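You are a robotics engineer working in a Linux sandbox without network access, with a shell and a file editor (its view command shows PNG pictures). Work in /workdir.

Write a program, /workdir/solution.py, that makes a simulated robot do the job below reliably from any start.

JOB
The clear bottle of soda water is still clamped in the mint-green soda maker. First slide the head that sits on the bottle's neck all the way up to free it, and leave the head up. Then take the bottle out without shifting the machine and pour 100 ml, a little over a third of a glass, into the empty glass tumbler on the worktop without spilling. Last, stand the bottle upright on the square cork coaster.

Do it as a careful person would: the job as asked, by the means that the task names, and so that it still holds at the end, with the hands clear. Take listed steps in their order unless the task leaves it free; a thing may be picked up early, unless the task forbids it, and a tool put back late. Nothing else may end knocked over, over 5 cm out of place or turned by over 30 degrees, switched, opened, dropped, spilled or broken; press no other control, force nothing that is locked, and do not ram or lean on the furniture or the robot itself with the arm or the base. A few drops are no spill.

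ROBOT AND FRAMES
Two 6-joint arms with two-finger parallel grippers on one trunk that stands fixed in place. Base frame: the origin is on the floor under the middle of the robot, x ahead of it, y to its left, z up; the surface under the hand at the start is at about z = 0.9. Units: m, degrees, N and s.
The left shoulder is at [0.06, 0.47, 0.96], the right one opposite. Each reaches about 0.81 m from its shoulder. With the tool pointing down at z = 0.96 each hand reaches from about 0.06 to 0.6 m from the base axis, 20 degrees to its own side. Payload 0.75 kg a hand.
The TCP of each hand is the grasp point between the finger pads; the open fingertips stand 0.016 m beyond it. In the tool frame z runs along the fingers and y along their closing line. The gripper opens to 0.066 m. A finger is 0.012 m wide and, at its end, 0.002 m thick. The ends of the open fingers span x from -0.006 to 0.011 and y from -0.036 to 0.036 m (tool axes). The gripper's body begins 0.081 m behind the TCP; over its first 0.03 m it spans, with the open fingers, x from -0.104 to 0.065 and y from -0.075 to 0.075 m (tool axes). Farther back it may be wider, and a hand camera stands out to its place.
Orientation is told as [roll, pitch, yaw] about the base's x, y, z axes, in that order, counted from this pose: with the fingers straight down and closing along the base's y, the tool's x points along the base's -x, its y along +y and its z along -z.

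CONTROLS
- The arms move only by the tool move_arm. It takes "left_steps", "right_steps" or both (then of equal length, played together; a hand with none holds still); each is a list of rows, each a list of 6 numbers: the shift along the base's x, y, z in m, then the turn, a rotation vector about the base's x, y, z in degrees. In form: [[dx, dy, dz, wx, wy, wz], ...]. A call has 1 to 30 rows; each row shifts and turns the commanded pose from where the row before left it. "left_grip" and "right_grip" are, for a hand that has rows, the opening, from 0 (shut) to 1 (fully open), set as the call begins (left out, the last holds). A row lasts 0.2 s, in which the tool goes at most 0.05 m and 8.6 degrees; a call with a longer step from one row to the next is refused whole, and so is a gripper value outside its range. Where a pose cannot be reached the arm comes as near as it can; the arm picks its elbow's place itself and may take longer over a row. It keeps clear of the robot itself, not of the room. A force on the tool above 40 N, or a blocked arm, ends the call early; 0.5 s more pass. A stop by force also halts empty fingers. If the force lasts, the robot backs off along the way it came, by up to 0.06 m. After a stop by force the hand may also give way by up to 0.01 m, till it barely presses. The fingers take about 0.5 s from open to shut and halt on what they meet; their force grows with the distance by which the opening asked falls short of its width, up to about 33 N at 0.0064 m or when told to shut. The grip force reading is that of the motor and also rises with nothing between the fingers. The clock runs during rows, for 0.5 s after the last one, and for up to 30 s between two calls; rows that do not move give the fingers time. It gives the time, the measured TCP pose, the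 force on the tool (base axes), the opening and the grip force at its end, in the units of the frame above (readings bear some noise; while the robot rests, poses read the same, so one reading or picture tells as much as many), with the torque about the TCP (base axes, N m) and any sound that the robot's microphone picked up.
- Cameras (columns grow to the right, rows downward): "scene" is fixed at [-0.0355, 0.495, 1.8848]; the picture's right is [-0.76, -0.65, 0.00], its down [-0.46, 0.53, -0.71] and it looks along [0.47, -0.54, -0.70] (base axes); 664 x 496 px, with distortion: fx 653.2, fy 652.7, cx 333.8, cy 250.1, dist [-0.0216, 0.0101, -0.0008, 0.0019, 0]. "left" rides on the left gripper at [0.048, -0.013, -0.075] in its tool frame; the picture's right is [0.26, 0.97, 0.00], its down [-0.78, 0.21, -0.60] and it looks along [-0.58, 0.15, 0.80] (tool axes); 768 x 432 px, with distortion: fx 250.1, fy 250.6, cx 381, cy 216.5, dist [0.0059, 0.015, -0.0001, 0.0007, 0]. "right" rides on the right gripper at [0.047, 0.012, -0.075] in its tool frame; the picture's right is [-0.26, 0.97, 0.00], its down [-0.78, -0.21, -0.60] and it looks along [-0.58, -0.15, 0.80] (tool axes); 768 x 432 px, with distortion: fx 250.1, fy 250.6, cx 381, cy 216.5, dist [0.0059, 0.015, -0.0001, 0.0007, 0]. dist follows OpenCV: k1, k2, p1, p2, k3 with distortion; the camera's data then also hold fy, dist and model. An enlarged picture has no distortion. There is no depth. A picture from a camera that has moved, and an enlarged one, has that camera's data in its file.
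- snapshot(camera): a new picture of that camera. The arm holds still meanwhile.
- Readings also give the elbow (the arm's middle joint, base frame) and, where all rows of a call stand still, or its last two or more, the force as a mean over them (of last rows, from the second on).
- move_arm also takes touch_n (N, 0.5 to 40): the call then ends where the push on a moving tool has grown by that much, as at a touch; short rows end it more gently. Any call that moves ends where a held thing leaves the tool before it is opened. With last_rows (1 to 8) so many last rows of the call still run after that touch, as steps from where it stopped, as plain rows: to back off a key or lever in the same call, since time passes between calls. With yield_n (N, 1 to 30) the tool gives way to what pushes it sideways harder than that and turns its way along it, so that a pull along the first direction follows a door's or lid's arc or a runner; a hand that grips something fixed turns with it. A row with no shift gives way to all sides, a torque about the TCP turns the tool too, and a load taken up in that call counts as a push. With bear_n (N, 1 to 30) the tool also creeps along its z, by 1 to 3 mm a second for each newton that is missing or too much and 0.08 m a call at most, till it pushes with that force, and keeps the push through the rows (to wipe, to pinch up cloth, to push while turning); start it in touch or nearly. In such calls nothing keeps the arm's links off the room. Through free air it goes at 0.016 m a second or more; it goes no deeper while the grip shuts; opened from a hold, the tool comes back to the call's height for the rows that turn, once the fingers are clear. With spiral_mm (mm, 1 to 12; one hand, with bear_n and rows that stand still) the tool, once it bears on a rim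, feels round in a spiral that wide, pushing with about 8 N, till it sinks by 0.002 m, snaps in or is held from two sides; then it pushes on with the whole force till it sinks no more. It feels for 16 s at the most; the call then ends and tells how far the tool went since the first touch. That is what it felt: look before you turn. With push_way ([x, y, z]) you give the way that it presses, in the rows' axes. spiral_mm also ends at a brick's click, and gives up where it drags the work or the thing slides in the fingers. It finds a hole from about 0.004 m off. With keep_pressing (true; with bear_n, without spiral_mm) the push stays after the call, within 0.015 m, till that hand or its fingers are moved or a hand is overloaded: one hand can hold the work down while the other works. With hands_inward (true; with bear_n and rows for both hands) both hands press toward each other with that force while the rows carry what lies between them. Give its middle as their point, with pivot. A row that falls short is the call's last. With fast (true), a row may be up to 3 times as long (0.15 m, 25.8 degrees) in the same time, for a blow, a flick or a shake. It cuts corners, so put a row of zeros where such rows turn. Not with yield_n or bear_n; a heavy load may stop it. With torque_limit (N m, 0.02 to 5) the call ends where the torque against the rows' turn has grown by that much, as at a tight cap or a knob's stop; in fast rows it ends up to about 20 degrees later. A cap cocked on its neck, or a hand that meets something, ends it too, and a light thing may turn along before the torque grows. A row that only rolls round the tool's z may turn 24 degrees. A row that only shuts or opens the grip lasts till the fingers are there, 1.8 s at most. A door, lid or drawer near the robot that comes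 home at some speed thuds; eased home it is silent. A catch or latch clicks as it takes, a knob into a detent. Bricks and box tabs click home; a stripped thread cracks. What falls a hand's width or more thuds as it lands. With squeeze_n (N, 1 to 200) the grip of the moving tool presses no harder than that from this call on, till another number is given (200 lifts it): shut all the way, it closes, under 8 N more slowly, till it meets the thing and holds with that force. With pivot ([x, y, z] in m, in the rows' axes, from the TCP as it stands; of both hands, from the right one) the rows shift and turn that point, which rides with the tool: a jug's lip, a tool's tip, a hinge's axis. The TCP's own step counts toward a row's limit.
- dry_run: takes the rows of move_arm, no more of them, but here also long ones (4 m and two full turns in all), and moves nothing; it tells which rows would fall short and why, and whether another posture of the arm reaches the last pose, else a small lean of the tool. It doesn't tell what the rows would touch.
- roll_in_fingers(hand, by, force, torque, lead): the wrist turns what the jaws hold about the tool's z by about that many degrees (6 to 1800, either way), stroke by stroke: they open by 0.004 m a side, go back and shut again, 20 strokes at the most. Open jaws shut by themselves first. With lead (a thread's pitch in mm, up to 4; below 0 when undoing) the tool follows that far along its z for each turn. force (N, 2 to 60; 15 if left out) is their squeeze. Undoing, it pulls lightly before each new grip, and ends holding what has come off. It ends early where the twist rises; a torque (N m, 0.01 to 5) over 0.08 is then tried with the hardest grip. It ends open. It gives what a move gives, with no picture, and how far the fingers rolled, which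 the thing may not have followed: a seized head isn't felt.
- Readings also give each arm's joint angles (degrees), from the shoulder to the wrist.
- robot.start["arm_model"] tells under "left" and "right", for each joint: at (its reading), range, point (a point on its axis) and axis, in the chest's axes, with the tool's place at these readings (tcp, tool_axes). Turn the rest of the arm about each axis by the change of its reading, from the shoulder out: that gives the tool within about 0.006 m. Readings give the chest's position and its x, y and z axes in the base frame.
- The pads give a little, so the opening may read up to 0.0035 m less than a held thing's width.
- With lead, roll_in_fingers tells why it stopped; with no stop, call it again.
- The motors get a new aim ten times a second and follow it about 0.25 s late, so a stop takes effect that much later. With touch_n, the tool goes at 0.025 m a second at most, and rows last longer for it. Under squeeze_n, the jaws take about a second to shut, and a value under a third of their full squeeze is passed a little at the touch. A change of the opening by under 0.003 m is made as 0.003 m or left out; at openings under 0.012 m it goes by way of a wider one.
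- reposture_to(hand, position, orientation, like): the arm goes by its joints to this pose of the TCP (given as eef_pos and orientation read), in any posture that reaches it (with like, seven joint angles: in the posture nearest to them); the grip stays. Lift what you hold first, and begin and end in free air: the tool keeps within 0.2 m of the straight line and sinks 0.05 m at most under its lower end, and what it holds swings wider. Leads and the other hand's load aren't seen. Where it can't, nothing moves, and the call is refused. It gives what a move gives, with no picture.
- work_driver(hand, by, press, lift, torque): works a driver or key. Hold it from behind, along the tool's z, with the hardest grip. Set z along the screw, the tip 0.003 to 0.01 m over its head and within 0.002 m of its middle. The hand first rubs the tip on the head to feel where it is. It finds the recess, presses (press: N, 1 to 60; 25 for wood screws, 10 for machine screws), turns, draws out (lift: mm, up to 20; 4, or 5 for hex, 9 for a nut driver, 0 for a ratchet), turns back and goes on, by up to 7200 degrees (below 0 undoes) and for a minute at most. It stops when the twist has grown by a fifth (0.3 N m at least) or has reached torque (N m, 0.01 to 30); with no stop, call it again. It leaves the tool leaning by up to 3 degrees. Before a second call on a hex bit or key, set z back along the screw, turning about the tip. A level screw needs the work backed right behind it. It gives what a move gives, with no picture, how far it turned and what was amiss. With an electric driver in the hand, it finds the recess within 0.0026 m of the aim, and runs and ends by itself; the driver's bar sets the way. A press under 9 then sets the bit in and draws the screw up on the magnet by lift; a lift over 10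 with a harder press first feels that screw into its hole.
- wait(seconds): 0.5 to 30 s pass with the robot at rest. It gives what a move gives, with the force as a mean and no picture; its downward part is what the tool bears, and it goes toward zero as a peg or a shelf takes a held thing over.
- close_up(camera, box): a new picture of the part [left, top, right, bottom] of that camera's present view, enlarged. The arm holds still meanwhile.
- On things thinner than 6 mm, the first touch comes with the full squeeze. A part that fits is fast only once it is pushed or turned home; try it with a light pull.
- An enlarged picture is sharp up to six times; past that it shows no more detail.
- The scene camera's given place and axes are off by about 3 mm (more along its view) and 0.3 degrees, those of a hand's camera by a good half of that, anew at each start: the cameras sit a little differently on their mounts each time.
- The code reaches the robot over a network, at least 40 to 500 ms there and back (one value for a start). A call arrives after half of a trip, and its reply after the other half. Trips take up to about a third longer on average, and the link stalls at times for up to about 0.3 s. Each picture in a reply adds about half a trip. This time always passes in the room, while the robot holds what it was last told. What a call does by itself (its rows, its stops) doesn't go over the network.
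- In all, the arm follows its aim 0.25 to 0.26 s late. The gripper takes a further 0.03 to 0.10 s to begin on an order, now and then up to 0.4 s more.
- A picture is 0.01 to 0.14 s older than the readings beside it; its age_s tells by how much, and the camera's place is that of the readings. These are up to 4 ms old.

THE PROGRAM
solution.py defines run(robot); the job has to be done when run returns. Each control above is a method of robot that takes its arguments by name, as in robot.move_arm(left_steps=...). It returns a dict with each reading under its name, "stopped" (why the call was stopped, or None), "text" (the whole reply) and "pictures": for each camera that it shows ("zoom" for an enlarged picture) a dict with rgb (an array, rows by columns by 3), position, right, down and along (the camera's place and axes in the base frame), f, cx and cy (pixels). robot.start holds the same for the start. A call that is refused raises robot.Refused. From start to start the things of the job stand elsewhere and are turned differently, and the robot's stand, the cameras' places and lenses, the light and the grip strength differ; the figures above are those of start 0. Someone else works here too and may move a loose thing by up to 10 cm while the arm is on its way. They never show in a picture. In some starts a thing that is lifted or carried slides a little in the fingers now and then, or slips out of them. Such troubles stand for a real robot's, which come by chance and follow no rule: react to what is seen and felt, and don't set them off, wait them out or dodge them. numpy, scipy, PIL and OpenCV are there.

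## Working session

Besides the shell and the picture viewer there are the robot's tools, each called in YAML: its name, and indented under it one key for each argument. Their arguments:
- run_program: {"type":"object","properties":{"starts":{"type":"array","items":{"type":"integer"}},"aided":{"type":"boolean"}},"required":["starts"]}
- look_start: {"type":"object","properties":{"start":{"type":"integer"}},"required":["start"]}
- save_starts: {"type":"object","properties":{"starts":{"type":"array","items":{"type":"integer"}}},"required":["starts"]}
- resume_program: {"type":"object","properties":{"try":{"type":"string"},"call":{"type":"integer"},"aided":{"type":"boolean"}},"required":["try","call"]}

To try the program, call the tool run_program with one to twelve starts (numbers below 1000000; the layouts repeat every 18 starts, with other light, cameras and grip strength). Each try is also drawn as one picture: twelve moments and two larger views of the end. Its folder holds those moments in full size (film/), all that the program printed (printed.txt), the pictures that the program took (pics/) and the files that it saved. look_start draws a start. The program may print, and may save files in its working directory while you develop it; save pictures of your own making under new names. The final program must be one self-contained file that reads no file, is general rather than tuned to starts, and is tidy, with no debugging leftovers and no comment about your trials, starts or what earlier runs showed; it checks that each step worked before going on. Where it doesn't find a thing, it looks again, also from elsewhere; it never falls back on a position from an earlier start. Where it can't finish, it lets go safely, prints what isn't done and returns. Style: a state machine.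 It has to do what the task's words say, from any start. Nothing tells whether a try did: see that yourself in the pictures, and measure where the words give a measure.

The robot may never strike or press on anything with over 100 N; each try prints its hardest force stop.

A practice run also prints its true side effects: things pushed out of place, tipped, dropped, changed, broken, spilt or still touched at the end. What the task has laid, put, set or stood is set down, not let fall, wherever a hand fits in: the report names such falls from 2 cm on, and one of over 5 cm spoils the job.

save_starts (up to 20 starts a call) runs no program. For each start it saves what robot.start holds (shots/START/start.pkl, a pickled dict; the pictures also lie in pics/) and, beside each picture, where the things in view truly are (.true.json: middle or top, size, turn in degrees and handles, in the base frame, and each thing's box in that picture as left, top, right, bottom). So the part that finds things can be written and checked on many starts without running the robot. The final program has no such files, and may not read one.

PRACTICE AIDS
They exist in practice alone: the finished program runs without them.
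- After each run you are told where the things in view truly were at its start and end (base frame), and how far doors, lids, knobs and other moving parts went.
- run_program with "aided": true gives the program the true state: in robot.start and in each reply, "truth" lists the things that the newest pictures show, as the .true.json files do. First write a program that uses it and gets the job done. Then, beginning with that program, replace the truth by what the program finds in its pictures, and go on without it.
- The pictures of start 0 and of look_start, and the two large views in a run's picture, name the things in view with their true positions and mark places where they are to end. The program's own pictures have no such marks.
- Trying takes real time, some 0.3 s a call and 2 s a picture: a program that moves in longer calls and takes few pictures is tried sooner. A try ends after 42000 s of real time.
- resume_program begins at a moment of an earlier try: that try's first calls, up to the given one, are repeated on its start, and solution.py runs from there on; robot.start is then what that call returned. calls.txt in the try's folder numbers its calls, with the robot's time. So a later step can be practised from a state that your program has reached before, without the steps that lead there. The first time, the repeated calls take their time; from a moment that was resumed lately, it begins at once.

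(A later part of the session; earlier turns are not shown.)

View /workdir/pics/mont0.png

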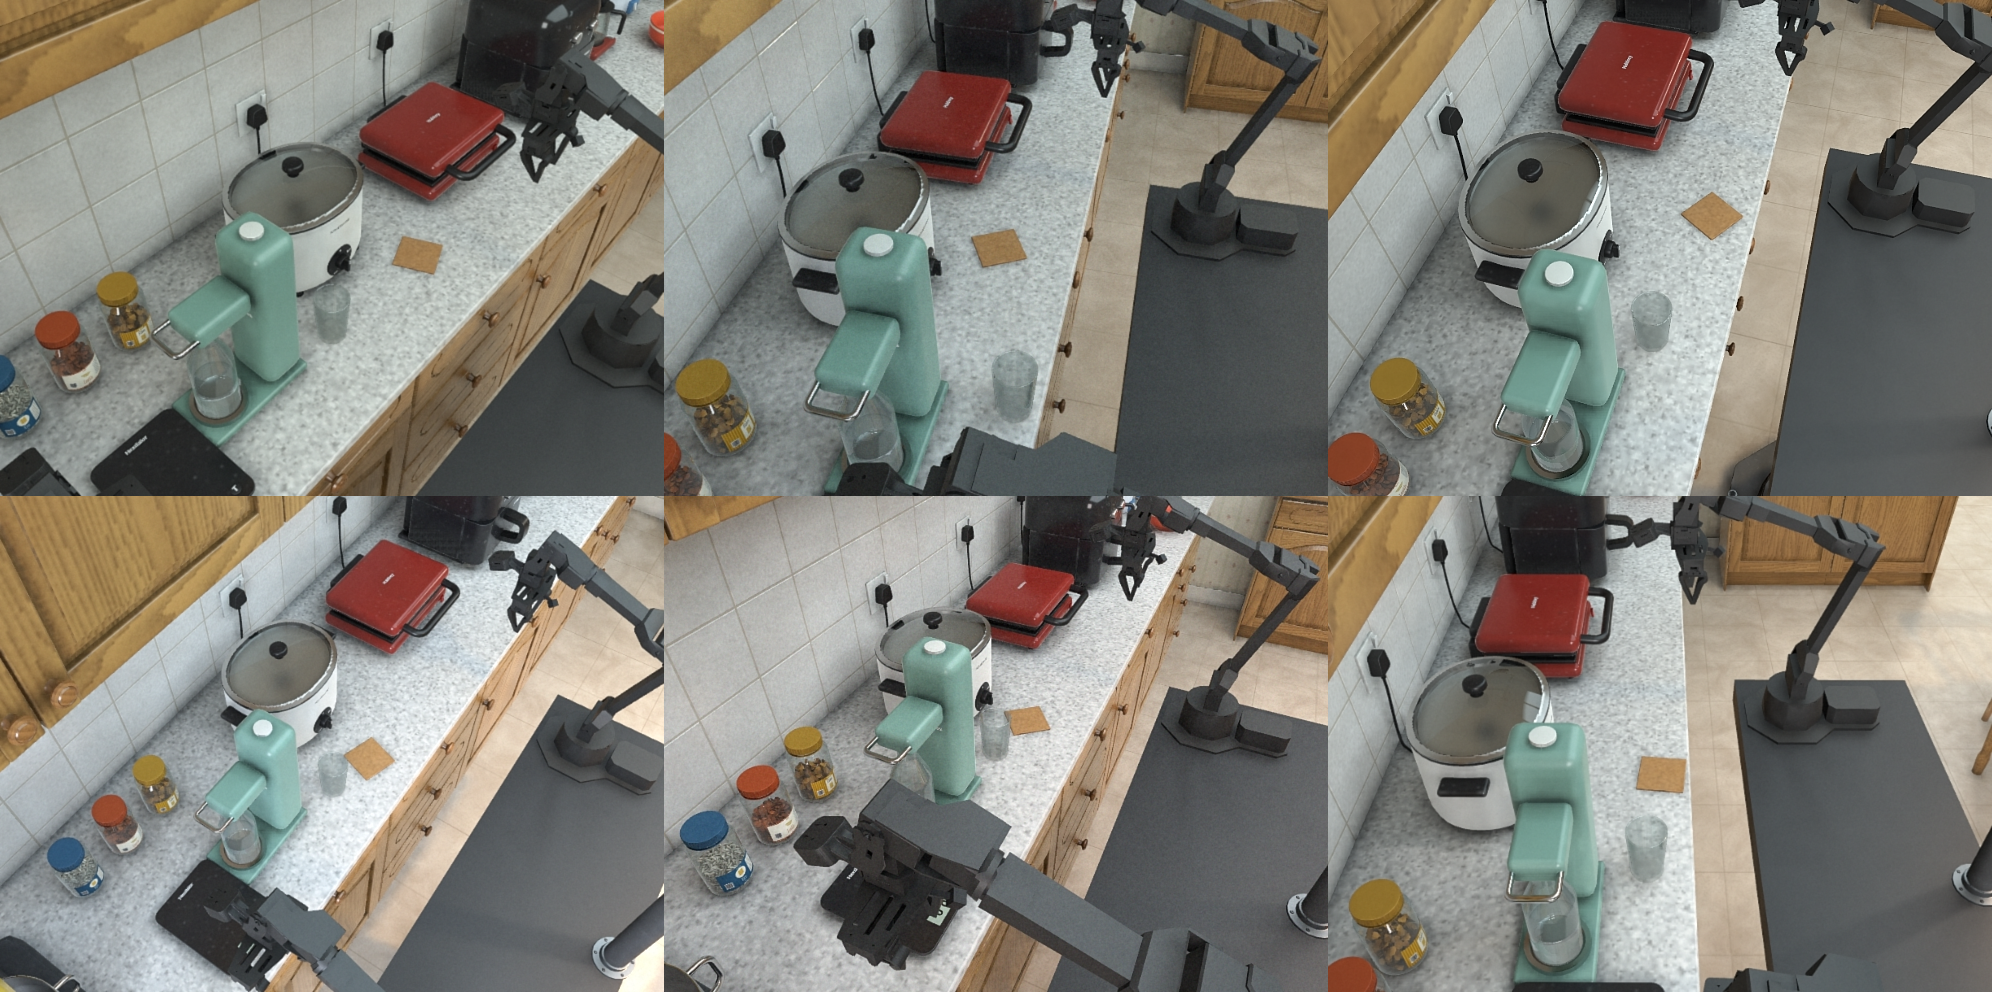

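```bash
cd /workdir; cat > solution.py <<'E'
import numpy as np, json
from PIL import Image
def run(robot):
    T={t['name']:t for t in robot.start['truth']} if isinstance(robot.start['truth'],list) else robot.start['truth']
    print(type(robot.start['truth']), list(T))
    b=T['soda bottle']['box']; h=T['soda maker head']['box']
    r=robot.close_up(camera='scene',box=[min(b[0],h[0])-10,h[1]-10,max(b[2],h[2])+40,b[3]+25])
    print(r['text']); print({k:v for k,v in r['pictures']['zoom'].items() if k!='rgb'}, r['pictures']['zoom']['rgb'].shape)
    b=T['tumbler']['box']
    r=robot.close_up(camera='scene',box=[b[0]-25,b[1]-15,b[2]+25,b[3]+15])
    print(r['text'])
    r=robot.move_arm(left_steps=[[0,0,0,0,0,0]])
    print(r['text']); print(r.keys(), r['pictures'].keys())
    print([a for a in dir(robot) if not a.startswith('_')])
E
```

```text
(no output)
```

run_program:
  starts: [14,15]
  aided: true

```text
start 14: the program crashed; ended at 0 s after 0 calls; force stops 0; side effects: none; picture: runs/002_start14/film.png
truly, at the start (base frame, m): soda maker head middle [0.561, 0.2, 1.139], slid to 0.055 (shut 0.0, open 0.055); soda bottle middle [0.561, 0.215, 1.01], turned 90.0 degrees; tumbler middle [0.412, 0.068, 0.95], turned 95.0 degrees; cork coaster middle [0.451, -0.21, 0.902], turned 139.0 degrees; kitchen scale tare button middle [0.424, 0.305, 0.919], slid to -0.0 (shut 0.0, open 0.002); kitchen scale middle [0.51, 0.36, 0.909], turned -90.0 degrees; stand mixer beater middle [0.6, 0.75, 1.031], turned to 0.0 degrees (shut 0.0, open 180.0); sandwich press switch middle [0.579, -0.71, 0.928], turned to -7.0 degrees (shut -7.0, open 7.0); mixer bowl middle [0.6, 0.732, 1.016], turned -90.0 degrees; sandwich press plate middle [0.693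, -0.6, 0.993], turned to -0.0 degrees (shut 0.0, open 100.0)
truly, at the end (base frame, m): soda maker head middle [0.561, 0.2, 1.139], slid to 0.055 (shut 0.0, open 0.055); soda bottle middle [0.561, 0.215, 1.01], turned 90.0 degrees; tumbler middle [0.412, 0.068, 0.95], turned 95.0 degrees; cork coaster middle [0.451, -0.21, 0.902], turned 139.0 degrees; kitchen scale tare button middle [0.424, 0.305, 0.919], slid to -0.0 (shut 0.0, open 0.002); kitchen scale middle [0.51, 0.36, 0.909], turned -90.0 degrees; stand mixer beater middle [0.6, 0.75, 1.031], turned to 0.0 degrees (shut 0.0, open 180.0); sandwich press switch middle [0.579, -0.71, 0.928], turned to -7.0 degrees (shut -7.0, open 7.0); mixer bowl middle [0.6, 0.732, 1.016], turned -90.0 degrees; sandwich press plate middle [0.693, -0.6, 0.993], turned to -0.0 degrees (shut 0.0, open 100.0)
truly, parts that move: soda maker head slides from 0 (shut) to 55 (open) mm: 55 at the start, 55 to 55 on the way, 55 at the end; kitchen scale tare button slides from 0 (shut) to 2 (open) mm: -0 at the start, -0 to -0 on the way, -0 at the end; stand mixer beater turns from 0 (shut) to 180 (open) degrees: 0 at the start, 0 to 0 on the way, 0 at the end; sandwich press switch turns from -7 (shut) to 7 (open) degrees: -7 at the start, -7 to -7 on the way, -7 at the end; sandwich press plate turns from 0 (shut) to 100 (open) degrees: -0 at the start, -0 to -0 on the way, -0 at the end
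<class 'list'> ['soda maker head', 'soda bottle', 'tumbler', 'cork coaster', 'kitchen scale tare button', 'kitchen scale', 'stand mixer beater', 'sandwich press switch', 'mixer bowl', 'sandwich press plate']
Traceback (most recent call last):
  File "solution.py", line 6, in run
    b=T['soda bottle']['box']; h=T['soda maker head']['box']
      ~~~~~~~~~~~~~~~~^^^^^^^
KeyError: 'box'

start 15: the program crashed; ended at 0 s after 0 calls; force stops 0; side effects: none; picture: runs/002_start15/film.png
truly, at the start (base frame, m): soda maker head middle [0.561, 0.15, 1.139], slid to 0.055 (shut 0.0, open 0.055); soda bottle middle [0.561, 0.165, 1.01], turned 90.0 degrees; tumbler middle [0.401, -0.006, 0.95], turned 135.0 degrees; cork coaster middle [0.407, -0.194, 0.902], turned 84.0 degrees; kitchen scale tare button middle [0.424, 0.255, 0.919], slid to -0.0 (shut 0.0, open 0.002); kitchen scale middle [0.51, 0.31, 0.909], turned -90.0 degrees; stand mixer beater middle [0.6, 0.7, 1.031], turned to 0.0 degrees (shut 0.0, open 180.0); mixer bowl middle [0.6, 0.682, 1.016], turned -90.0 degrees; stand mixer head middle [0.681, 0.7, 1.186], turned to -0.0 degrees (shut 0.0, open 50.0); slow cooker heat dial middle [0.593, -0.2, 0.952], turned to 210.0 degrees (shut 210.0, open 0.0)
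truly, at the end (base frame, m): soda maker head middle [0.561, 0.15, 1.139], slid to 0.055 (shut 0.0, open 0.055); soda bottle middle [0.561, 0.165, 1.01], turned 90.0 degrees; tumbler middle [0.401, -0.006, 0.95], turned 135.0 degrees; cork coaster middle [0.407, -0.194, 0.902], turned 84.0 degrees; kitchen scale tare button middle [0.424, 0.255, 0.919], slid to -0.0 (shut 0.0, open 0.002); kitchen scale middle [0.51, 0.31, 0.909], turned -90.0 degrees; stand mixer beater middle [0.6, 0.7, 1.031], turned to 0.0 degrees (shut 0.0, open 180.0); mixer bowl middle [0.6, 0.682, 1.016], turned -90.0 degrees; stand mixer head middle [0.681, 0.7, 1.186], turned to -0.0 degrees (shut 0.0, open 50.0); slow cooker heat dial middle [0.593, -0.2, 0.952], turned to 210.0 degrees (shut 210.0, open 0.0)
truly, parts that move: soda maker head slides from 0 (shut) to 55 (open) mm: 55 at the start, 55 to 55 on the way, 55 at the end; kitchen scale tare button slides from 0 (shut) to 2 (open) mm: -0 at the start, -0 to -0 on the way, -0 at the end; stand mixer beater turns from 0 (shut) to 180 (open) degrees: 0 at the start, 0 to 0 on the way, 0 at the end; stand mixer head turns from 0 (shut) to 50 (open) degrees: -0 at the start, -0 to -0 on the way, -0 at the end; slow cooker heat dial turns from 210 (shut) to 0 (open) degrees: 210 at the start, 210 to 210 on the way, 210 at the end
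<class 'list'> ['soda maker head', 'soda bottle', 'tumbler', 'cork coaster', 'kitchen scale tare button', 'kitchen scale', 'stand mixer beater', 'mixer bowl', 'stand mixer head', 'slow cooker heat dial']
Traceback (most recent call last):
  File "solution.py", line 6, in run
    b=T['soda bottle']['box']; h=T['soda maker head']['box']
      ~~~~~~~~~~~~~~~~^^^^^^^
KeyError: 'box'
```

```bash
cd /workdir; cat > solution.py <<'E'
import numpy as np, json
def proj(c,P):
    d=np.asarray(P,float)-c['position']
    z=d@c['along']
    return c['cx']+c['f']*(d@c['right'])/z, c['cy']+c['f']*(d@c['down'])/z
def run(robot):
    T={t['name']:t for t in robot.start['truth']}
    c=robot.start['pictures']['scene']
    u,v=proj(c,np.array(T['soda bottle']['centre'])+[0,0,0.03])
    r=robot.close_up(camera='scene',box=[int(u-90),int(v-90),int(u+90),int(v+90)])
    print(r['text']); print({k:v for k,v in r['pictures']['zoom'].items() if k!='rgb'}, r['pictures']['zoom']['rgb'].shape)
    u,v=proj(c,T['tumbler']['centre'])
    r=robot.close_up(camera='scene',box=[int(u-55),int(v-45),int(u+55),int(v+45)])
    print(r['pictures']['zoom']['rgb'].shape)
    r=robot.move_arm(left_steps=[[0,0,0,0,0,0]])
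    print(r['text']); print(r['pictures'].keys())
    print([a for a in dir(robot) if not a.startswith('_')])
E
```

```text
(no output)
```

run_program:
  starts: [14]
  aided: true

```text
start 14: the program ran to its end; ended at 2 s after 3 calls; force stops 0; side effects: none; picture: runs/003_start14/film.png
truly, at the start (base frame, m): soda maker head middle [0.561, 0.2, 1.139], slid to 0.055 (shut 0.0, open 0.055); soda bottle middle [0.561, 0.215, 1.01], turned 90.0 degrees; tumbler middle [0.412, 0.068, 0.95], turned 95.0 degrees; cork coaster middle [0.451, -0.21, 0.902], turned 139.0 degrees; kitchen scale tare button middle [0.424, 0.305, 0.919], slid to -0.0 (shut 0.0, open 0.002); kitchen scale middle [0.51, 0.36, 0.909], turned -90.0 degrees; stand mixer beater middle [0.6, 0.75, 1.031], turned to 0.0 degrees (shut 0.0, open 180.0); sandwich press switch middle [0.579, -0.71, 0.928], turned to -7.0 degrees (shut -7.0, open 7.0); mixer bowl middle [0.6, 0.732, 1.016], turned -90.0 degrees; sandwich press plate middle [0.693, -0.6, 0.993], turned to -0.0 degrees (shut 0.0, open 100.0)
truly, at the end (base frame, m): soda maker head middle [0.561, 0.2, 1.139], slid to 0.055 (shut 0.0, open 0.055); soda bottle middle [0.561, 0.215, 1.01], turned 90.0 degrees; tumbler middle [0.412, 0.068, 0.95], turned 95.0 degrees; cork coaster middle [0.451, -0.21, 0.902], turned 139.0 degrees; kitchen scale tare button middle [0.424, 0.305, 0.919], slid to -0.0 (shut 0.0, open 0.002); kitchen scale middle [0.51, 0.36, 0.909], turned -90.0 degrees; stand mixer beater middle [0.6, 0.75, 1.031], turned to 0.0 degrees (shut 0.0, open 180.0); sandwich press switch middle [0.579, -0.71, 0.928], turned to -7.0 degrees (shut -7.0, open 7.0); mixer bowl middle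 [0.6, 0.732, 1.016], turned -90.0 degrees; sandwich press plate middle [0.693, -0.6, 0.993], turned to -0.0 degrees (shut 0.0, open 100.0)
truly, parts that move: soda maker head slides from 0 (shut) to 55 (open) mm: 55 at the start, 55 to 55 on the way, 55 at the end; kitchen scale tare button slides from 0 (shut) to 2 (open) mm: -0 at the start, -0 to -0 on the way, -0 at the end; stand mixer beater turns from 0 (shut) to 180 (open) degrees: 0 at the start, 0 to 0 on the way, 0 at the end; sandwich press switch turns from -7 (shut) to 7 (open) degrees: -7 at the start, -7 to -7 on the way, -7 at the end; sandwich press plate turns from 0 (shut) to 100 (open) degrees: -0 at the start, -0 to -0 on the way, -0 at the end
2.75 times; it has an f, cx and cy of its own
{'position': array([-0.2179,  0.3731,  1.7691]), 'right': array([-0.4802, -0.8772,  0.    ]), 'down': array([-0.5651,  0.3093, -0.7649]), 'along': array([ 0.6709, -0.3673, -0.6442]), 'f': 1491.9, 'cx': 668.8, 'cy': 152.1, 'age_s': 0.113} (498, 664, 3)
(498, 664, 3)
time_s: 1.9
left_eef_pos: [0.3009, 0.4705, 1.1582]
left_orientation: [0.1, 0.4, -0.1]
left_contact_force: [-1.9, 1.0, -1.8]
left_mean force: [-1.27, 1.41, -1.36]
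left_ft_torque: [-0.08, 0.03, -0.04]
left_finger_gap: 0.0659
left_gripper_force: 0.1
left_joint angles: [0.0, -19.2, 0.0, 90.8, -0.1, 108.9, -0.2]
left_elbow: [0.0171, 0.4698, 1.2629]
right_eef_pos: [0.3003, -0.4693, 1.1585]
right_orientation: [0.2, 0.3, -0.1]
right_contact_force: [0.9, 0.6, 1.6]
right_mean force: [1.15, 0.39, 1.0]
right_ft_torque: [-0.1, -0.04, 0.02]
right_finger_gap: 0.0659
right_gripper_force: 0.0
right_joint angles: [0.0, -19.3, 0.0, 90.7, 0.2, 108.9, 0.1]
right_elbow: [0.017, -0.47, 1.263]
left joints allow a turn about the tool's z of: [170.0, -170.0]
chest position: [0.0, -0.0001, 0.9602]
chest axes: [[1.0, 0.0, 0.0], [0.0, 1.0, 0.0], [0.0, 0.0, 1.0]]
dict_keys([])
['Refused', 'start']
```

```bash
cd /workdir; ls -R runs/003_start14; cat runs/003_start14/calls.txt; python3 -c "
from PIL import Image
import glob
fs=sorted(glob.glob('runs/003_start14/pics/*zoom*.png'))
W=Image.new('RGB',(664*2,498))
for j,f in enumerate(fs): W.paste(Image.open(f),(664*j,0))
W.save('pics/z.png')"
```

```text
runs/003_start14:
calls.txt
film
film.png
pics
printed.txt
solution.py

runs/003_start14/film:
00_0s.png
01_0s.png
02_0s.png
03_0s.png
04_0s.png
05_0s.png
06_2s.png
07_2s.png
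08_2s.png
09_2s.png
10_2s.png
11_2s.png

runs/003_start14/pics:
000_left.json
000_left.png
000_right.json
000_right.png
000_scene.json
000_scene.png
001_zoom.json
001_zoom.png
002_zoom.json
002_zoom.png
1 0.2 s close_up
2 0.7 s close_up
3 1.9 s move_arm
```

View /workdir/pics/z.png

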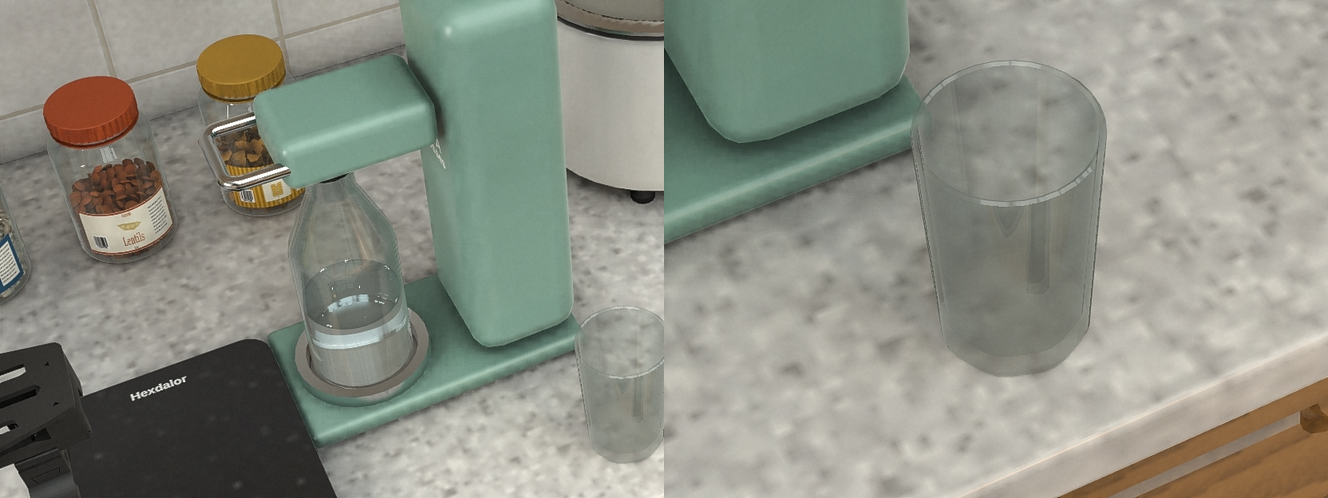

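```bash
mkdir -p /workdir/dev; cd /workdir; cat > dev/base.py <<'E'
import time
import cv2
import numpy as np
from scipy.optimize import least_squares
from scipy.spatial.transform import Rotation as Rot

UP = np.array([0.0, 0.0, 1.0])
TOOL_DOWN = np.diag([-1.0, 1.0, -1.0])


def unit(v):
    v = np.asarray(v, float)
    return v / np.linalg.norm(v)


def turn(axis, degrees):
    return Rot.from_rotvec(unit(axis) * np.radians(degrees)).as_matrix()


def rotvec(R):
    return np.degrees(Rot.from_matrix(R).as_rotvec())


def heading(degrees):
    a = np.radians(degrees)
    return np.array([np.cos(a), np.sin(a), 0.0])


def tool_axes(azimuth, dip, roll=0.0):
    """Fingers point along the azimuth, dipped below level; roll 0 has the camera underneath."""
    return turn(UP, azimuth) @ turn([0, 1, 0], dip - 90) @ TOOL_DOWN @ turn(UP, roll)


def from_rpy(rpy):
    return Rot.from_euler('xyz', rpy, degrees=True).as_matrix() @ TOOL_DOWN


def to_rpy(R):
    import warnings
    with warnings.catch_warnings():
        warnings.simplefilter('ignore')
        return Rot.from_matrix(R @ TOOL_DOWN).as_euler('xyz', degrees=True)


class Kin:
    def __init__(self, start, side):
        m = start['arm_model'][side]
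        self.at = np.array(m['at'], float)
        self.range = np.array(m['range'], float)
        self.point = np.array(m['point'], float) + start['chest position']
        self.axis = np.array(m['axis'], float)
        self.tcp = np.array(m['tcp'], float) + start['chest position']
        self.axes = from_rpy(start[side + '_orientation'])
        self.live = [i for i in range(7) if np.any(self.axis[i])]

    def fk(self, q, links=False):
        R, t, pts = np.eye(3), np.zeros(3), []
        for i in self.live:
            pts.append(R @ self.point[i] + t)
            Ri = turn(self.axis[i], q[i] - self.at[i])
            t = t + R @ (self.point[i] - Ri @ self.point[i])
            R = R @ Ri
        if links:
            return R @ self.tcp + t, R @ self.axes, pts
        return R @ self.tcp + t, R @ self.axes

    def ik(self, p, R, seed):
        lo, hi = self.range[self.live].T
        def full(x):
            q = np.zeros(7); q[self.live] = x
            return q
        def res(x):
            pp, RR = self.fk(full(x))
            return np.r_[(pp - p) * 1000, rotvec(RR @ R.T) * 3]
        s = least_squares(res, np.clip(np.asarray(seed, float)[self.live], lo + 1, hi - 1), bounds=(lo, hi), max_nfev=60)
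        return full(s.x), np.linalg.norm(s.fun)


class Cam:
    def __init__(self, pic):
        self.rgb = pic.get('rgb')
        self.pos = np.array(pic['position'], float)
        u, _, vt = np.linalg.svd(np.array([pic['right'], pic['down'], pic['along']], float))
        self.R = u @ vt
        self.K = np.array([[pic['f'], 0, pic['cx']], [0, pic.get('fy', pic['f']), pic['cy']], [0, 0, 1.0]])
        self.dist = np.array(pic.get('dist', np.zeros(5)), float)

    def project(self, P):
        d = (np.asarray(P, float) - self.pos) @ self.R.T
        z = np.maximum(d[..., 2], 1e-4)
        x, y = d[..., 0] / z, d[..., 1] / z
        k1, k2, p1, p2, k3 = self.dist
        r2 = np.minimum(x * x + y * y, 4.0)
        g = 1 + r2 * (k1 + r2 * (k2 + r2 * k3))
        xd = x * g + 2 * p1 * x * y + p2 * (r2 + 2 * x * x)
        yd = y * g + p1 * (r2 + 2 * y * y) + 2 * p2 * x * y
        return np.stack([self.K[0, 0] * xd + self.K[0, 2], self.K[1, 1] * yd + self.K[1, 2]], -1)

    def rays(self, uv):
        uv = np.asarray(uv, float)
        n = cv2.undistortPoints(uv.reshape(-1, 1, 2), self.K, self.dist).reshape(-1, 2)
        d = np.c_[n, np.ones(len(n))] @ self.R
        return (d / np.linalg.norm(d, axis=1, keepdims=True)).reshape(uv.shape[:-1] + (3,))

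    def on_plane(self, uv, point, normal=UP):
        d = self.rays(uv)
        return self.pos + d * (((np.asarray(point, float) - self.pos) @ normal) / (d @ normal))[..., None]


class Arm:
    def __init__(self, robot, side):
        self.robot, self.side = robot, side
        self.kin = Kin(robot.start, side)
        self.take(robot.start)
        self.cmd_p, self.cmd_R = self.p.copy(), self.R.copy()

    def take(self, reply):
        s = self.side
        self.reply = reply
        self.p = np.array(reply[s + '_eef_pos'], float)
        self.R = from_rpy(reply[s + '_orientation'])
        self.q = np.array(reply[s + '_joint angles'], float)
        self.gap = reply[s + '_finger_gap']
        self.force = np.array(reply[s + '_contact_force'], float)
        return reply

    def rows_to(self, p, R, step=0.03, spin=6.0):
        d, w = p - self.cmd_p, rotvec(R @ self.cmd_R.T)
        n = max(1, int(np.ceil(max(np.linalg.norm(d) / step, np.linalg.norm(w) / spin))))
        return [list(map(float, np.r_[d, w] / n))] * n

    def send(self, rows, grip=None, **kw):
        for i in range(0, len(rows), 30):
            args = {self.side + '_steps': rows[i:i + 30]}
            if grip is not None:
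                args[self.side + '_grip'] = grip
            r = self.take(self.robot.move_arm(**args, **kw))
            for row in rows[i:i + 30]:
                self.cmd_p = self.cmd_p + row[:3]
                self.cmd_R = Rot.from_rotvec(np.radians(row[3:])).as_matrix() @ self.cmd_R
            if r['stopped']:
                self.cmd_p, self.cmd_R = self.p.copy(), self.R.copy()
                break
        return r

    def go(self, p, R=None, step=0.03, spin=6.0, grip=None, **kw):
        R = self.cmd_R if R is None else R
        return self.send(self.rows_to(np.asarray(p, float), R, step, spin), grip, **kw)

    def repose(self, p, R, like=None):
        kw = {} if like is None else {'like': [float(a) for a in like]}
        r = self.take(self.robot.reposture_to(hand=self.side, position=[float(a) for a in p], orientation=[float(a) for a in to_rpy(R)], **kw))
        self.cmd_p, self.cmd_R = np.array(p, float), R.copy()
        return r

    def log(self, tag):
        r = self.reply
        print(f"{tag}: t={r['time_s']} p={self.p.round(4)} err={((self.p-self.cmd_p)*1000).round(1)} rot={rotvec(self.R@self.cmd_R.T).round(1)} q={self.q.round(0)} gap={self.gap} F={self.force} stop={r['stopped']}")
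E
cat > dev/k1.py <<'E'
import pickle,sys
sys.path.insert(0,'dev')
from base import *
np.set_printoptions(suppress=True,precision=3,linewidth=160)
s=pickle.load(open('shots/0/start.pkl','rb'))
print(from_rpy(s['left_orientation']), np.array(s['arm_model']['left']['tool_axes']).T)
k=Kin(s,'left')
for b in ([0.511,0.165,1.08],[0.561,0.265,1.08]):
  for az in (0,-15,-30,-45):
    for roll in (0,180):
      for seed in ([30,0,0,90,0,-40,0],[30,0,0,90,60,-40,120],[30,0,0,90,-60,-40,-120],[30,0,0,90,120,40,0],[30,0,0,90,-120,40,0]):
        q,e=k.ik(np.array(b),tool_axes(az,0,roll),seed)
        if e<1: print(b,az,roll,q.round(0))
E
python3 dev/k1.py | uniq | awk '!s[$0]++'
```

```text
[[-1.     0.002 -0.009]
 [ 0.002  1.    -0.002]
 [ 0.009 -0.002 -1.   ]] [[-1.     0.001 -0.008]
 [ 0.001  1.    -0.001]
 [ 0.008 -0.001 -1.   ]]
[0.511, 0.165, 1.08] 0 0 [ 51.  15.   0. 105.  67. -57. -53.]
[0.511, 0.165, 1.08] 0 0 [  51.   15.    0.  105. -113.   57.  127.]
[0.511, 0.165, 1.08] 0 180 [ 51.  15.   0. 105.  67. -57. 128.]
[0.511, 0.165, 1.08] 0 180 [  51.   15.    0.  105. -113.   57.  -52.]
[0.511, 0.165, 1.08] -15 0 [ 45.  10.   0. 113.  46. -43. -37.]
[0.511, 0.165, 1.08] -15 0 [  45.   10.    0.  113. -134.   43.  143.]
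[0.511, 0.165, 1.08] -15 180 [ 44.  10.   0. 113.  46. -43. 143.]
[0.511, 0.165, 1.08] -15 180 [  44.   10.    0.  113. -134.   43.  -37.]
[0.511, 0.165, 1.08] -30 0 [ 36.   7.   0. 117.  11. -35.  -9.]
[0.511, 0.165, 1.08] -30 0 [  36.    7.    0.  117. -169.   35.  171.]
[0.511, 0.165, 1.08] -30 180 [ 36.   7.   0. 117.  11. -35. 171.]
[0.511, 0.165, 1.08] -30 180 [  36.    7.    0.  117. -169.   35.   -9.]
[0.511, 0.165, 1.08] -45 0 [ 28.   8.   0. 116. -29. -38.  23.]
[0.511, 0.165, 1.08] -45 0 [  28.    8.    0.  116.  151.   38. -157.]
[0.511, 0.165, 1.08] -45 180 [  28.    8.    0.  116.  -29.  -38. -156.]
[0.511, 0.165, 1.08] -45 180 [ 28.   8.   0. 116. 151.  38.  24.]
[0.561, 0.265, 1.08] 0 0 [ 34.  11.   0. 113.  51. -46. -41.]
[0.561, 0.265, 1.08] 0 0 [  34.   11.    0.  113. -129.   46.  139.]
[0.561, 0.265, 1.08] 0 180 [ 34.  10.   0. 113.  51. -46. 139.]
[0.561, 0.265, 1.08] 0 180 [  34.   10.    0.  113. -129.   46.  -41.]
[0.561, 0.265, 1.08] -15 0 [ 27.   7.   0. 117.  20. -36. -16.]
[0.561, 0.265, 1.08] -15 0 [  27.    7.    0.  117. -160.   36.  164.]
[0.561, 0.265, 1.08] -15 180 [ 26.   7.   0. 117.  20. -36. 164.]
[0.561, 0.265, 1.08] -15 180 [  26.    7.    0.  117. -160.   36.  -16.]
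[0.561, 0.265, 1.08] -30 0 [ 18.   7.   0. 117. -21. -36.  17.]
[0.561, 0.265, 1.08] -30 0 [  18.    7.    0.  117.  159.   36. -163.]
[0.561, 0.265, 1.08] -30 180 [ 18.   7.   0. 117. 159.  36.  17.]
[0.561, 0.265, 1.08] -30 180 [  18.    7.    0.  117.  -21.  -36. -163.]
[0.561, 0.265, 1.08] -45 0 [ 10.  11.   0. 112. -52. -47.  41.]
[0.561, 0.265, 1.08] -45 0 [  10.   11.    0.  112.  128.   47. -139.]
[0.561, 0.265, 1.08] -45 180 [  10.   11.    0.  112.  -52.  -47. -139.]
[0.561, 0.265, 1.08] -45 180 [ 10.  11.   0. 112. 128.  47.  41.]
```

```bash
cd /workdir; cat > dev/e1.py <<'E'
def run(robot):
    np.set_printoptions(suppress=True,precision=4,linewidth=160)
    T={t['name']:t for t in robot.start['truth']}
    b=np.array(T['soda bottle']['centre'])
    L=Arm(robot,'left')
    R=tool_axes(-10,-15,180)
    p=np.array([b[0]-0.16,b[1]+0.03,1.08])
    q,e=L.kin.ik(p,R,[50,10,0,110,-120,45,-40]); print(q,e)
    r=L.repose(p,R,q); print(r['text']); L.log('view')
    r=robot.snapshot(camera='left'); print(r.keys())
    c=Cam(r['pictures']['left'])
    uv=c.project([b[0],b[1],1.08])
    robot.close_up(camera='left',box=[int(uv[0]-100),int(max(0,uv[1]-70)),int(uv[0]+100),int(uv[1]+70)])
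    uv=c.project([b[0],b[1],0.96])
    robot.close_up(camera='left',box=[int(uv[0]-100),int(max(0,uv[1]-70)),int(uv[0]+100),int(uv[1]+70)])
    robot.snapshot(camera='scene')
    r=L.go(p+[0,0,0.01]); L.log('up'); print(r['pictures'].keys())
    r=L.go(p); L.log('down')
E
cat dev/base.py dev/e1.py > solution.py
cat > dev/mont.py <<'E'
import sys,glob
from PIL import Image
out,cols,scale=sys.argv[1],int(sys.argv[2]),float(sys.argv[3])
fs=[f for a in sys.argv[4:] for f in sorted(glob.glob(a))]
ims=[Image.open(f).convert('RGB') for f in fs]
ims=[i.resize((int(i.width*scale),int(i.height*scale)),Image.LANCZOS) for i in ims]
w,h=max(i.width for i in ims),max(i.height for i in ims)
W=Image.new('RGB',(w*cols,h*((len(ims)+cols-1)//cols)))
for j,i in enumerate(ims): W.paste(i,(w*(j%cols),h*(j//cols)))
W.save(out); print(len(fs),W.size)
E
```

```text
(no output)
```

run_program:
  starts: [0]
  aided: true

```text
start 0: the program crashed; ended at 0 s after 1 calls; force stops 0; side effects: none; picture: runs/004_start0/film.png
truly, at the start (base frame, m): soda maker head middle [0.511, 0.15, 1.139], slid to 0.055 (shut 0.0, open 0.055); soda bottle middle [0.511, 0.165, 1.01], turned 90.0 degrees; tumbler middle [0.472, -0.082, 0.95], turned -30.0 degrees; cork coaster middle [0.47, -0.357, 0.902], turned 23.0 degrees; kitchen scale tare button middle [0.374, 0.255, 0.919], slid to -0.0 (shut 0.0, open 0.002); kitchen scale middle [0.46, 0.31, 0.909], turned -90.0 degrees; stand mixer beater middle [0.55, 0.7, 1.031], turned to 0.0 degrees (shut 0.0, open 180.0); mixer bowl middle [0.55, 0.682, 1.016], turned -90.0 degrees; stand mixer head middle [0.631, 0.7, 1.186], turned to -0.0 degrees (shut 0.0, open 50.0); slow cooker heat dial middle [0.543, -0.2, 0.952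], turned to 210.0 degrees (shut 210.0, open 0.0); sandwich press plate middle [0.643, -0.65, 0.993], turned to -0.0 degrees (shut 0.0, open 100.0); sandwich press switch middle [0.529, -0.76, 0.928], turned to -7.0 degrees (shut -7.0, open 7.0)
truly, at the end (base frame, m): soda maker head middle [0.511, 0.15, 1.139], slid to 0.055 (shut 0.0, open 0.055); soda bottle middle [0.511, 0.165, 1.01], turned 90.0 degrees; tumbler middle [0.472, -0.082, 0.95], turned -30.0 degrees; cork coaster middle [0.47, -0.357, 0.902], turned 23.0 degrees; kitchen scale tare button middle [0.374, 0.255, 0.919], slid to -0.0 (shut 0.0, open 0.002); kitchen scale middle [0.46, 0.31, 0.909], turned -90.0 degrees; stand mixer beater middle [0.55, 0.7, 1.031], turned to 0.0 degrees (shut 0.0, open 180.0); mixer bowl middle [0.55, 0.682, 1.016], turned -90.0 degrees; stand mixer head middle [0.631, 0.7, 1.186], turned to -0.0 degrees (shut 0.0, open 50.0); slow cooker heat dial middle [0.543, -0.2, 0.952], turned to 210.0 degrees (shut 210.0, open 0.0); sandwich press plate middle [0.643, -0.65, 0.993], turned to -0.0 degrees (shut 0.0, open 100.0); sandwich press switch middle [0.529, -0.76, 0.928], turned to -7.0 degrees (shut -7.0, open 7.0)
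truly, parts that move: soda maker head slides from 0 (shut) to 55 (open) mm: 55 at the start, 55 to 55 on the way, 55 at the end; kitchen scale tare button slides from 0 (shut) to 2 (open) mm: -0 at the start, -0 to -0 on the way, -0 at the end; stand mixer beater turns from 0 (shut) to 180 (open) degrees: 0 at the start, 0 to 0 on the way, 0 at the end; stand mixer head turns from 0 (shut) to 50 (open) degrees: -0 at the start, -0 to -0 on the way, -0 at the end; slow cooker heat dial turns from 210 (shut) to 0 (open) degrees: 210 at the start, 210 to 210 on the way, 210 at the end; sandwich press plate turns from 0 (shut) to 100 (open) degrees: -0 at the start, -0 to -0 on the way, -0 at the end; sandwich press switch turns from -7 (shut) to 7 (open) degrees: -7 at the start, -7 to -7 on the way, -7 at the end
[  67.3135    1.7681    0.      138.1794 -124.8904   82.0864  -33.1677] 5.095227773973336e-13
Traceback (most recent call last):
  File "solution.py", line 167, in run
    r=L.repose(p,R,q); print(r['text']); L.log('view')
  File "solution.py", line 152, in repose
    r = self.take(self.robot.reposture_to(hand=self.side, position=[float(a) for a in p], orientation=[float(a) for a in to_rpy(R)], **kw))
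                  ~~~~~~~~~~~~~~~~~~~~~~~^^^^^^^^^^^^^^^^^^^^^^^^^^^^^^^^^^^^^^^^^^^^^^^^^^^^^^^^^^^^^^^^^^^^^^^^^^^^^^^^^^^^^^^^^^^^^^^^^
Refused: it found no way there; nothing moved
```

```bash
cd /workdir; cat > dev/k2.py <<'E'
import pickle,sys
sys.path.insert(0,'dev')
from base import *
np.set_printoptions(suppress=True,precision=3,linewidth=160)
s=pickle.load(open('shots/0/start.pkl','rb'))
k=Kin(s,'left')
q0=np.array(s['left_joint angles'])
for q1 in ([67,2,0,138,-125,82,-33],[67,2,0,138,55,-82,147],[30,-10,0,120,0,-20,170],[30,-15,0,125,-100,50,-60]):
    P=np.array([k.fk(q0+(np.array(q1)-q0)*t)[0] for t in np.linspace(0,1,11)])
    print(q1); print(P.T)
E
python3 dev/k2.py
```

```text
[67, 2, 0, 138, -125, 82, -33]
[[0.3   0.309 0.319 0.334 0.352 0.374 0.393 0.406 0.407 0.39  0.353]
 [0.47  0.483 0.493 0.497 0.492 0.474 0.441 0.393 0.332 0.263 0.195]
 [1.157 1.129 1.11  1.1   1.097 1.1   1.105 1.108 1.107 1.098 1.079]]
[67, 2, 0, 138, 55, -82, 147]
[[0.3   0.359 0.402 0.429 0.444 0.447 0.443 0.432 0.413 0.387 0.353]
 [0.47  0.416 0.352 0.288 0.232 0.189 0.161 0.15  0.154 0.17  0.195]
 [1.157 1.129 1.11  1.099 1.094 1.091 1.088 1.083 1.079 1.077 1.079]]
[30, -10, 0, 120, 0, -20, 170]
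[[0.3   0.342 0.381 0.415 0.445 0.468 0.485 0.495 0.498 0.494 0.483]
 [0.47  0.456 0.437 0.414 0.389 0.361 0.332 0.303 0.275 0.249 0.226]
 [1.157 1.141 1.129 1.121 1.118 1.119 1.123 1.13  1.139 1.151 1.163]]
[30, -15, 0, 125, -100, 50, -60]
[[0.3   0.316 0.333 0.351 0.37  0.392 0.414 0.435 0.454 0.468 0.474]
 [0.47  0.491 0.51  0.525 0.535 0.537 0.53  0.512 0.485 0.448 0.405]
 [1.157 1.141 1.131 1.127 1.128 1.133 1.14  1.146 1.15  1.15  1.143]]
```

```bash
cd /workdir; cat > dev/e1.py <<'E'
def run(robot):
    np.set_printoptions(suppress=True,precision=4,linewidth=160)
    T={t['name']:t for t in robot.start['truth']}
    b=np.array(T['soda bottle']['centre'])
    L=Arm(robot,'left')
    done=False
    for az,dip,seed in [(-10,-15,[50,10,0,110,-120,45,-40]),(-10,-15,[50,10,0,110,60,-45,140]),(-30,-10,[50,10,0,110,-120,45,-40]),(-30,-10,[50,10,0,110,60,-45,140]),(-30,0,[50,10,0,110,60,-45,140]),(-30,0,None)]:
        R=tool_axes(az,dip,180)
        p=np.array([b[0],b[1],1.09])-0.13*heading(az)
        q,e=L.kin.ik(p,R,seed or [50,10,0,110,60,-45,140]); print(az,dip,q,e)
        d=p-L.cmd_p; w=rotvec(R@L.cmd_R.T)
        print(robot.dry_run(left_steps=[list(map(float,np.r_[d,w]))])['text'])
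        try:
            r=L.repose(p,R,q if seed else None); print(r['text']); L.log('view'); done=True; break
        except robot.Refused as e: print('refused',e)
    r=robot.snapshot(camera='left'); print(r.keys())
    c=Cam(r['pictures']['left'])
    uv=c.project([b[0],b[1],1.08])
    robot.close_up(camera='left',box=[int(uv[0]-100),int(max(0,uv[1]-70)),int(uv[0]+100),int(uv[1]+70)])
    uv=c.project([b[0],b[1],0.96])
    robot.close_up(camera='left',box=[int(uv[0]-100),int(max(0,uv[1]-70)),int(uv[0]+100),int(uv[1]+70)])
    robot.snapshot(camera='scene')
    r=L.go(p+[0,0,0.01]); L.log('up'); print(r['pictures'].keys())
    r=L.go(p); L.log('down')
E
cat dev/base.py dev/e1.py > solution.py
```

```text
(no output)
```

run_program:
  starts: [0]
  aided: true

```text
start 0: the program ran to its end; ended at 7 s after 16 calls; force stops 0; side effects: none; picture: runs/005_start0/film.png
truly, at the start (base frame, m): soda maker head middle [0.511, 0.15, 1.139], slid to 0.055 (shut 0.0, open 0.055); soda bottle middle [0.511, 0.165, 1.01], turned 90.0 degrees; tumbler middle [0.472, -0.082, 0.95], turned -30.0 degrees; cork coaster middle [0.47, -0.357, 0.902], turned 23.0 degrees; kitchen scale tare button middle [0.374, 0.255, 0.919], slid to -0.0 (shut 0.0, open 0.002); kitchen scale middle [0.46, 0.31, 0.909], turned -90.0 degrees; stand mixer beater middle [0.55, 0.7, 1.031], turned to 0.0 degrees (shut 0.0, open 180.0); mixer bowl middle [0.55, 0.682, 1.016], turned -90.0 degrees; stand mixer head middle [0.631, 0.7, 1.186], turned to -0.0 degrees (shut 0.0, open 50.0); slow cooker heat dial middle [0.543, -0.2, 0.952], turned to 210.0 degrees (shut 210.0, open 0.0); sandwich press plate middle [0.643, -0.65, 0.993], turned to -0.0 degrees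 (shut 0.0, open 100.0); sandwich press switch middle [0.529, -0.76, 0.928], turned to -7.0 degrees (shut -7.0, open 7.0)
truly, at the end (base frame, m): soda maker head middle [0.511, 0.15, 1.139], slid to 0.055 (shut 0.0, open 0.055); soda bottle middle [0.511, 0.165, 1.01], turned 90.0 degrees; tumbler middle [0.472, -0.082, 0.95], turned -30.0 degrees; cork coaster middle [0.47, -0.357, 0.902], turned 23.0 degrees; kitchen scale tare button middle [0.374, 0.255, 0.919], slid to -0.0 (shut 0.0, open 0.002); kitchen scale middle [0.46, 0.31, 0.909], turned -90.0 degrees; soda maker middle [0.511, 0.115, 1.065], turned -180.0 degrees; soda gas button middle [0.511, 0.05, 1.234], slid to -0.0 (shut 0.0, open 0.003); lid middle [0.75, 0.29, 1.034], turned -90.0 degrees; lid middle [0.75, 0.17, 1.034], turned -90.0 degrees; lentils jar middle [0.75, 0.29, 0.969], turned -90.0 degrees; flakes jar middle [0.75, 0.17, 0.969], turned -90.0 degrees; lid middle [0.75, 0.41, 1.034], turned -90.0 degrees; napkin drawer middle [0.498, 0.09, 0.749], slid to 0.0 (shut 0.0, open 0.35); rice jar middle [0.75, 0.41, 0.969], turned -90.0 degrees; slow cooker heat dial middle [0.543, -0.2, 0.952], turned to 210.0 degrees (shut 210.0, open 0.0)
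truly, parts that move: soda maker head slides from 0 (shut) to 55 (open) mm: 55 at the start, 55 to 55 on the way, 55 at the end; kitchen scale tare button slides from 0 (shut) to 2 (open) mm: -0 at the start, -0 to -0 on the way, -0 at the end; stand mixer beater turns from 0 (shut) to 180 (open) degrees: 0 at the start, 0 to 0 on the way, 0 at the end; stand mixer head turns from 0 (shut) to 50 (open) degrees: -0 at the start, -0 to -0 on the way, -0 at the end; slow cooker heat dial turns from 210 (shut) to 0 (open) degrees: 210 at the start, 210 to 210 on the way, 210 at the end; sandwich press plate turns from 0 (shut) to 100 (open) degrees: -0 at the start, -0 to -0 on the way, -0 at the end; sandwich press switch turns from -7 (shut) to 7 (open) degrees: -7 at the start, -7 to -7 on the way, -7 at the end; soda gas button slides from 0 (shut) to 3 (open) mm: -0 at the start, -0 to -0 on the way, -0 at the end
pose)
refused it found no way there; nothing moved
-10 -15 [ 61.9019   3.1457   0.     133.4104  51.1697 -77.1641 146.2665] 5.860046314171432e-13
left hand would fall short: row 1 (row 1: joint 4 at its end (1 is at the shoulder); short by 0.063 m and 36.0 degrees; another posture of the arm reaches the last pose)
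refused it found no way there; nothing moved
-30 -10 [  40.1268  -10.0982    0.      144.6283 -167.9031   55.3082   -8.7612] 6.413441833214324e-13
left hand would fall short: row 1 (row 1: joint 4 at its end (1 is at the shoulder); short by 0.015 m and 8.0 degrees; another posture of the arm reaches the last pose)
refused it found no way there; nothing moved
-30 -10 [ 40.1328 -10.1182   0.     144.6278  12.1102 -55.2823 171.2204] 4.5625378854192216e-12
left hand would fall short: row 1 (row 1: joint 4 at its end (1 is at the shoulder); short by 0.015 m and 8.0 degrees; another posture of the arm reaches the last pose)
refused it found no way there; nothing moved
-30 0 [ 40.2726 -16.3254   0.     141.8856  17.2296 -36.8266 166.0235] 2.6631356039152787e-13
left hand would fall short: row 1 (row 1: joint 4 at its end (1 is at the shoulder); short by 0.014 m and 8.0 degrees; another posture of the arm reaches the last pose)
time_s: 4.8
left_eef_pos: [0.3993, 0.2302, 1.0898]
left_orientation: [-12.5, 89.6, 137.6]
left_contact_force: [2.3, 0.0, 8.8]
left_ft_torque: [0.26, 0.28, -0.14]
left_finger_gap: 0.066
left_gripper_force: 0.0
left_joint angles: [40.2, -16.3, 0.0, 141.7, 17.6, -36.3, 165.6]
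left_elbow: [0.0389, 0.4871, 1.265]
right_eef_pos: [0.3003, -0.4701, 1.158]
right_orientation: [0.1, 0.4, -0.2]
right_contact_force: [0.2, -0.7, 1.0]
right_ft_torque: [0.04, 0.03, -0.02]
right_finger_gap: 0.066
right_gripper_force: 0.1
right_joint angles: [-0.1, -19.3, 0.0, 90.8, 0.1, 108.9, 0.1]
right_elbow: [0.0171, -0.4701, 1.263]
chest position: [0.0001, 0.0001, 0.9599]
chest axes: [[1.0, 0.0, 0.0], [0.0, 1.0, 0.0], [0.0, 0.0, 1.0]]
view: t=4.8 p=[0.3993 0.2302 1.0898] err=[ 0.9  0.2 -0.2] rot=[0.3 0.3 0.1] q=[ 40. -16.   0. 142.  18. -36. 166.] gap=0.066 F=[2.3 0.  8.8] stop=None
dict_keys(['stopped', 'text', 'taken', 'truth', 'pictures'])
up: t=6.5 p=[0.399  0.2294 1.0836] err=[  0.6  -0.6 -16.4] rot=[1.2 1.8 0.1] q=[ 40. -16.   0. 142.  18. -35. 165.] gap=0.066 F=[ -1.6  -0.7 -12.1] stop=None
dict_keys([])
down: t=7.3 p=[0.3993 0.2299 1.0896] err=[ 0.9 -0.1 -0.4] rot=[0.2 0.5 0.2] q=[ 40. -16.   0. 142.  18. -36. 165.] gap=0.066 F=[0.9 0.8 8.4] stop=None
```

```bash
cd /workdir; ls runs/005_start0/pics; python3 dev/mont.py pics/z.png 2 1 'runs/005_start0/pics/01*.png'; head -5 runs/005_start0/printed.txt
```

```text
000_left.json
000_left.png
000_right.json
000_right.png
000_scene.json
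000_scene.png
011_left.json
011_left.png
012_zoom.json
012_zoom.png
014_zoom.json
014_zoom.png
015_scene.json
015_scene.png
4 (1536, 992)
-10 -15 [  61.8974    3.1661    0.      133.405  -128.8367   77.1777  -33.7121] 3.62065467579749e-13
left hand would fall short: row 1 (row 1: joint 4 at its end (1 is at the shoulder); short by 0.063 m and 36.0 degrees; another posture of the arm reaches the last pose)
refused it found no way there; nothing moved
-10 -15 [ 61.9019   3.1457   0.     133.4104  51.1697 -77.1641 146.2665] 5.860046314171432e-13
left hand would fall short: row 1 (row 1: joint 4 at its end (1 is at the shoulder); short by 0.063 m and 36.0 degrees; another posture of the arm reaches the last pose)
```

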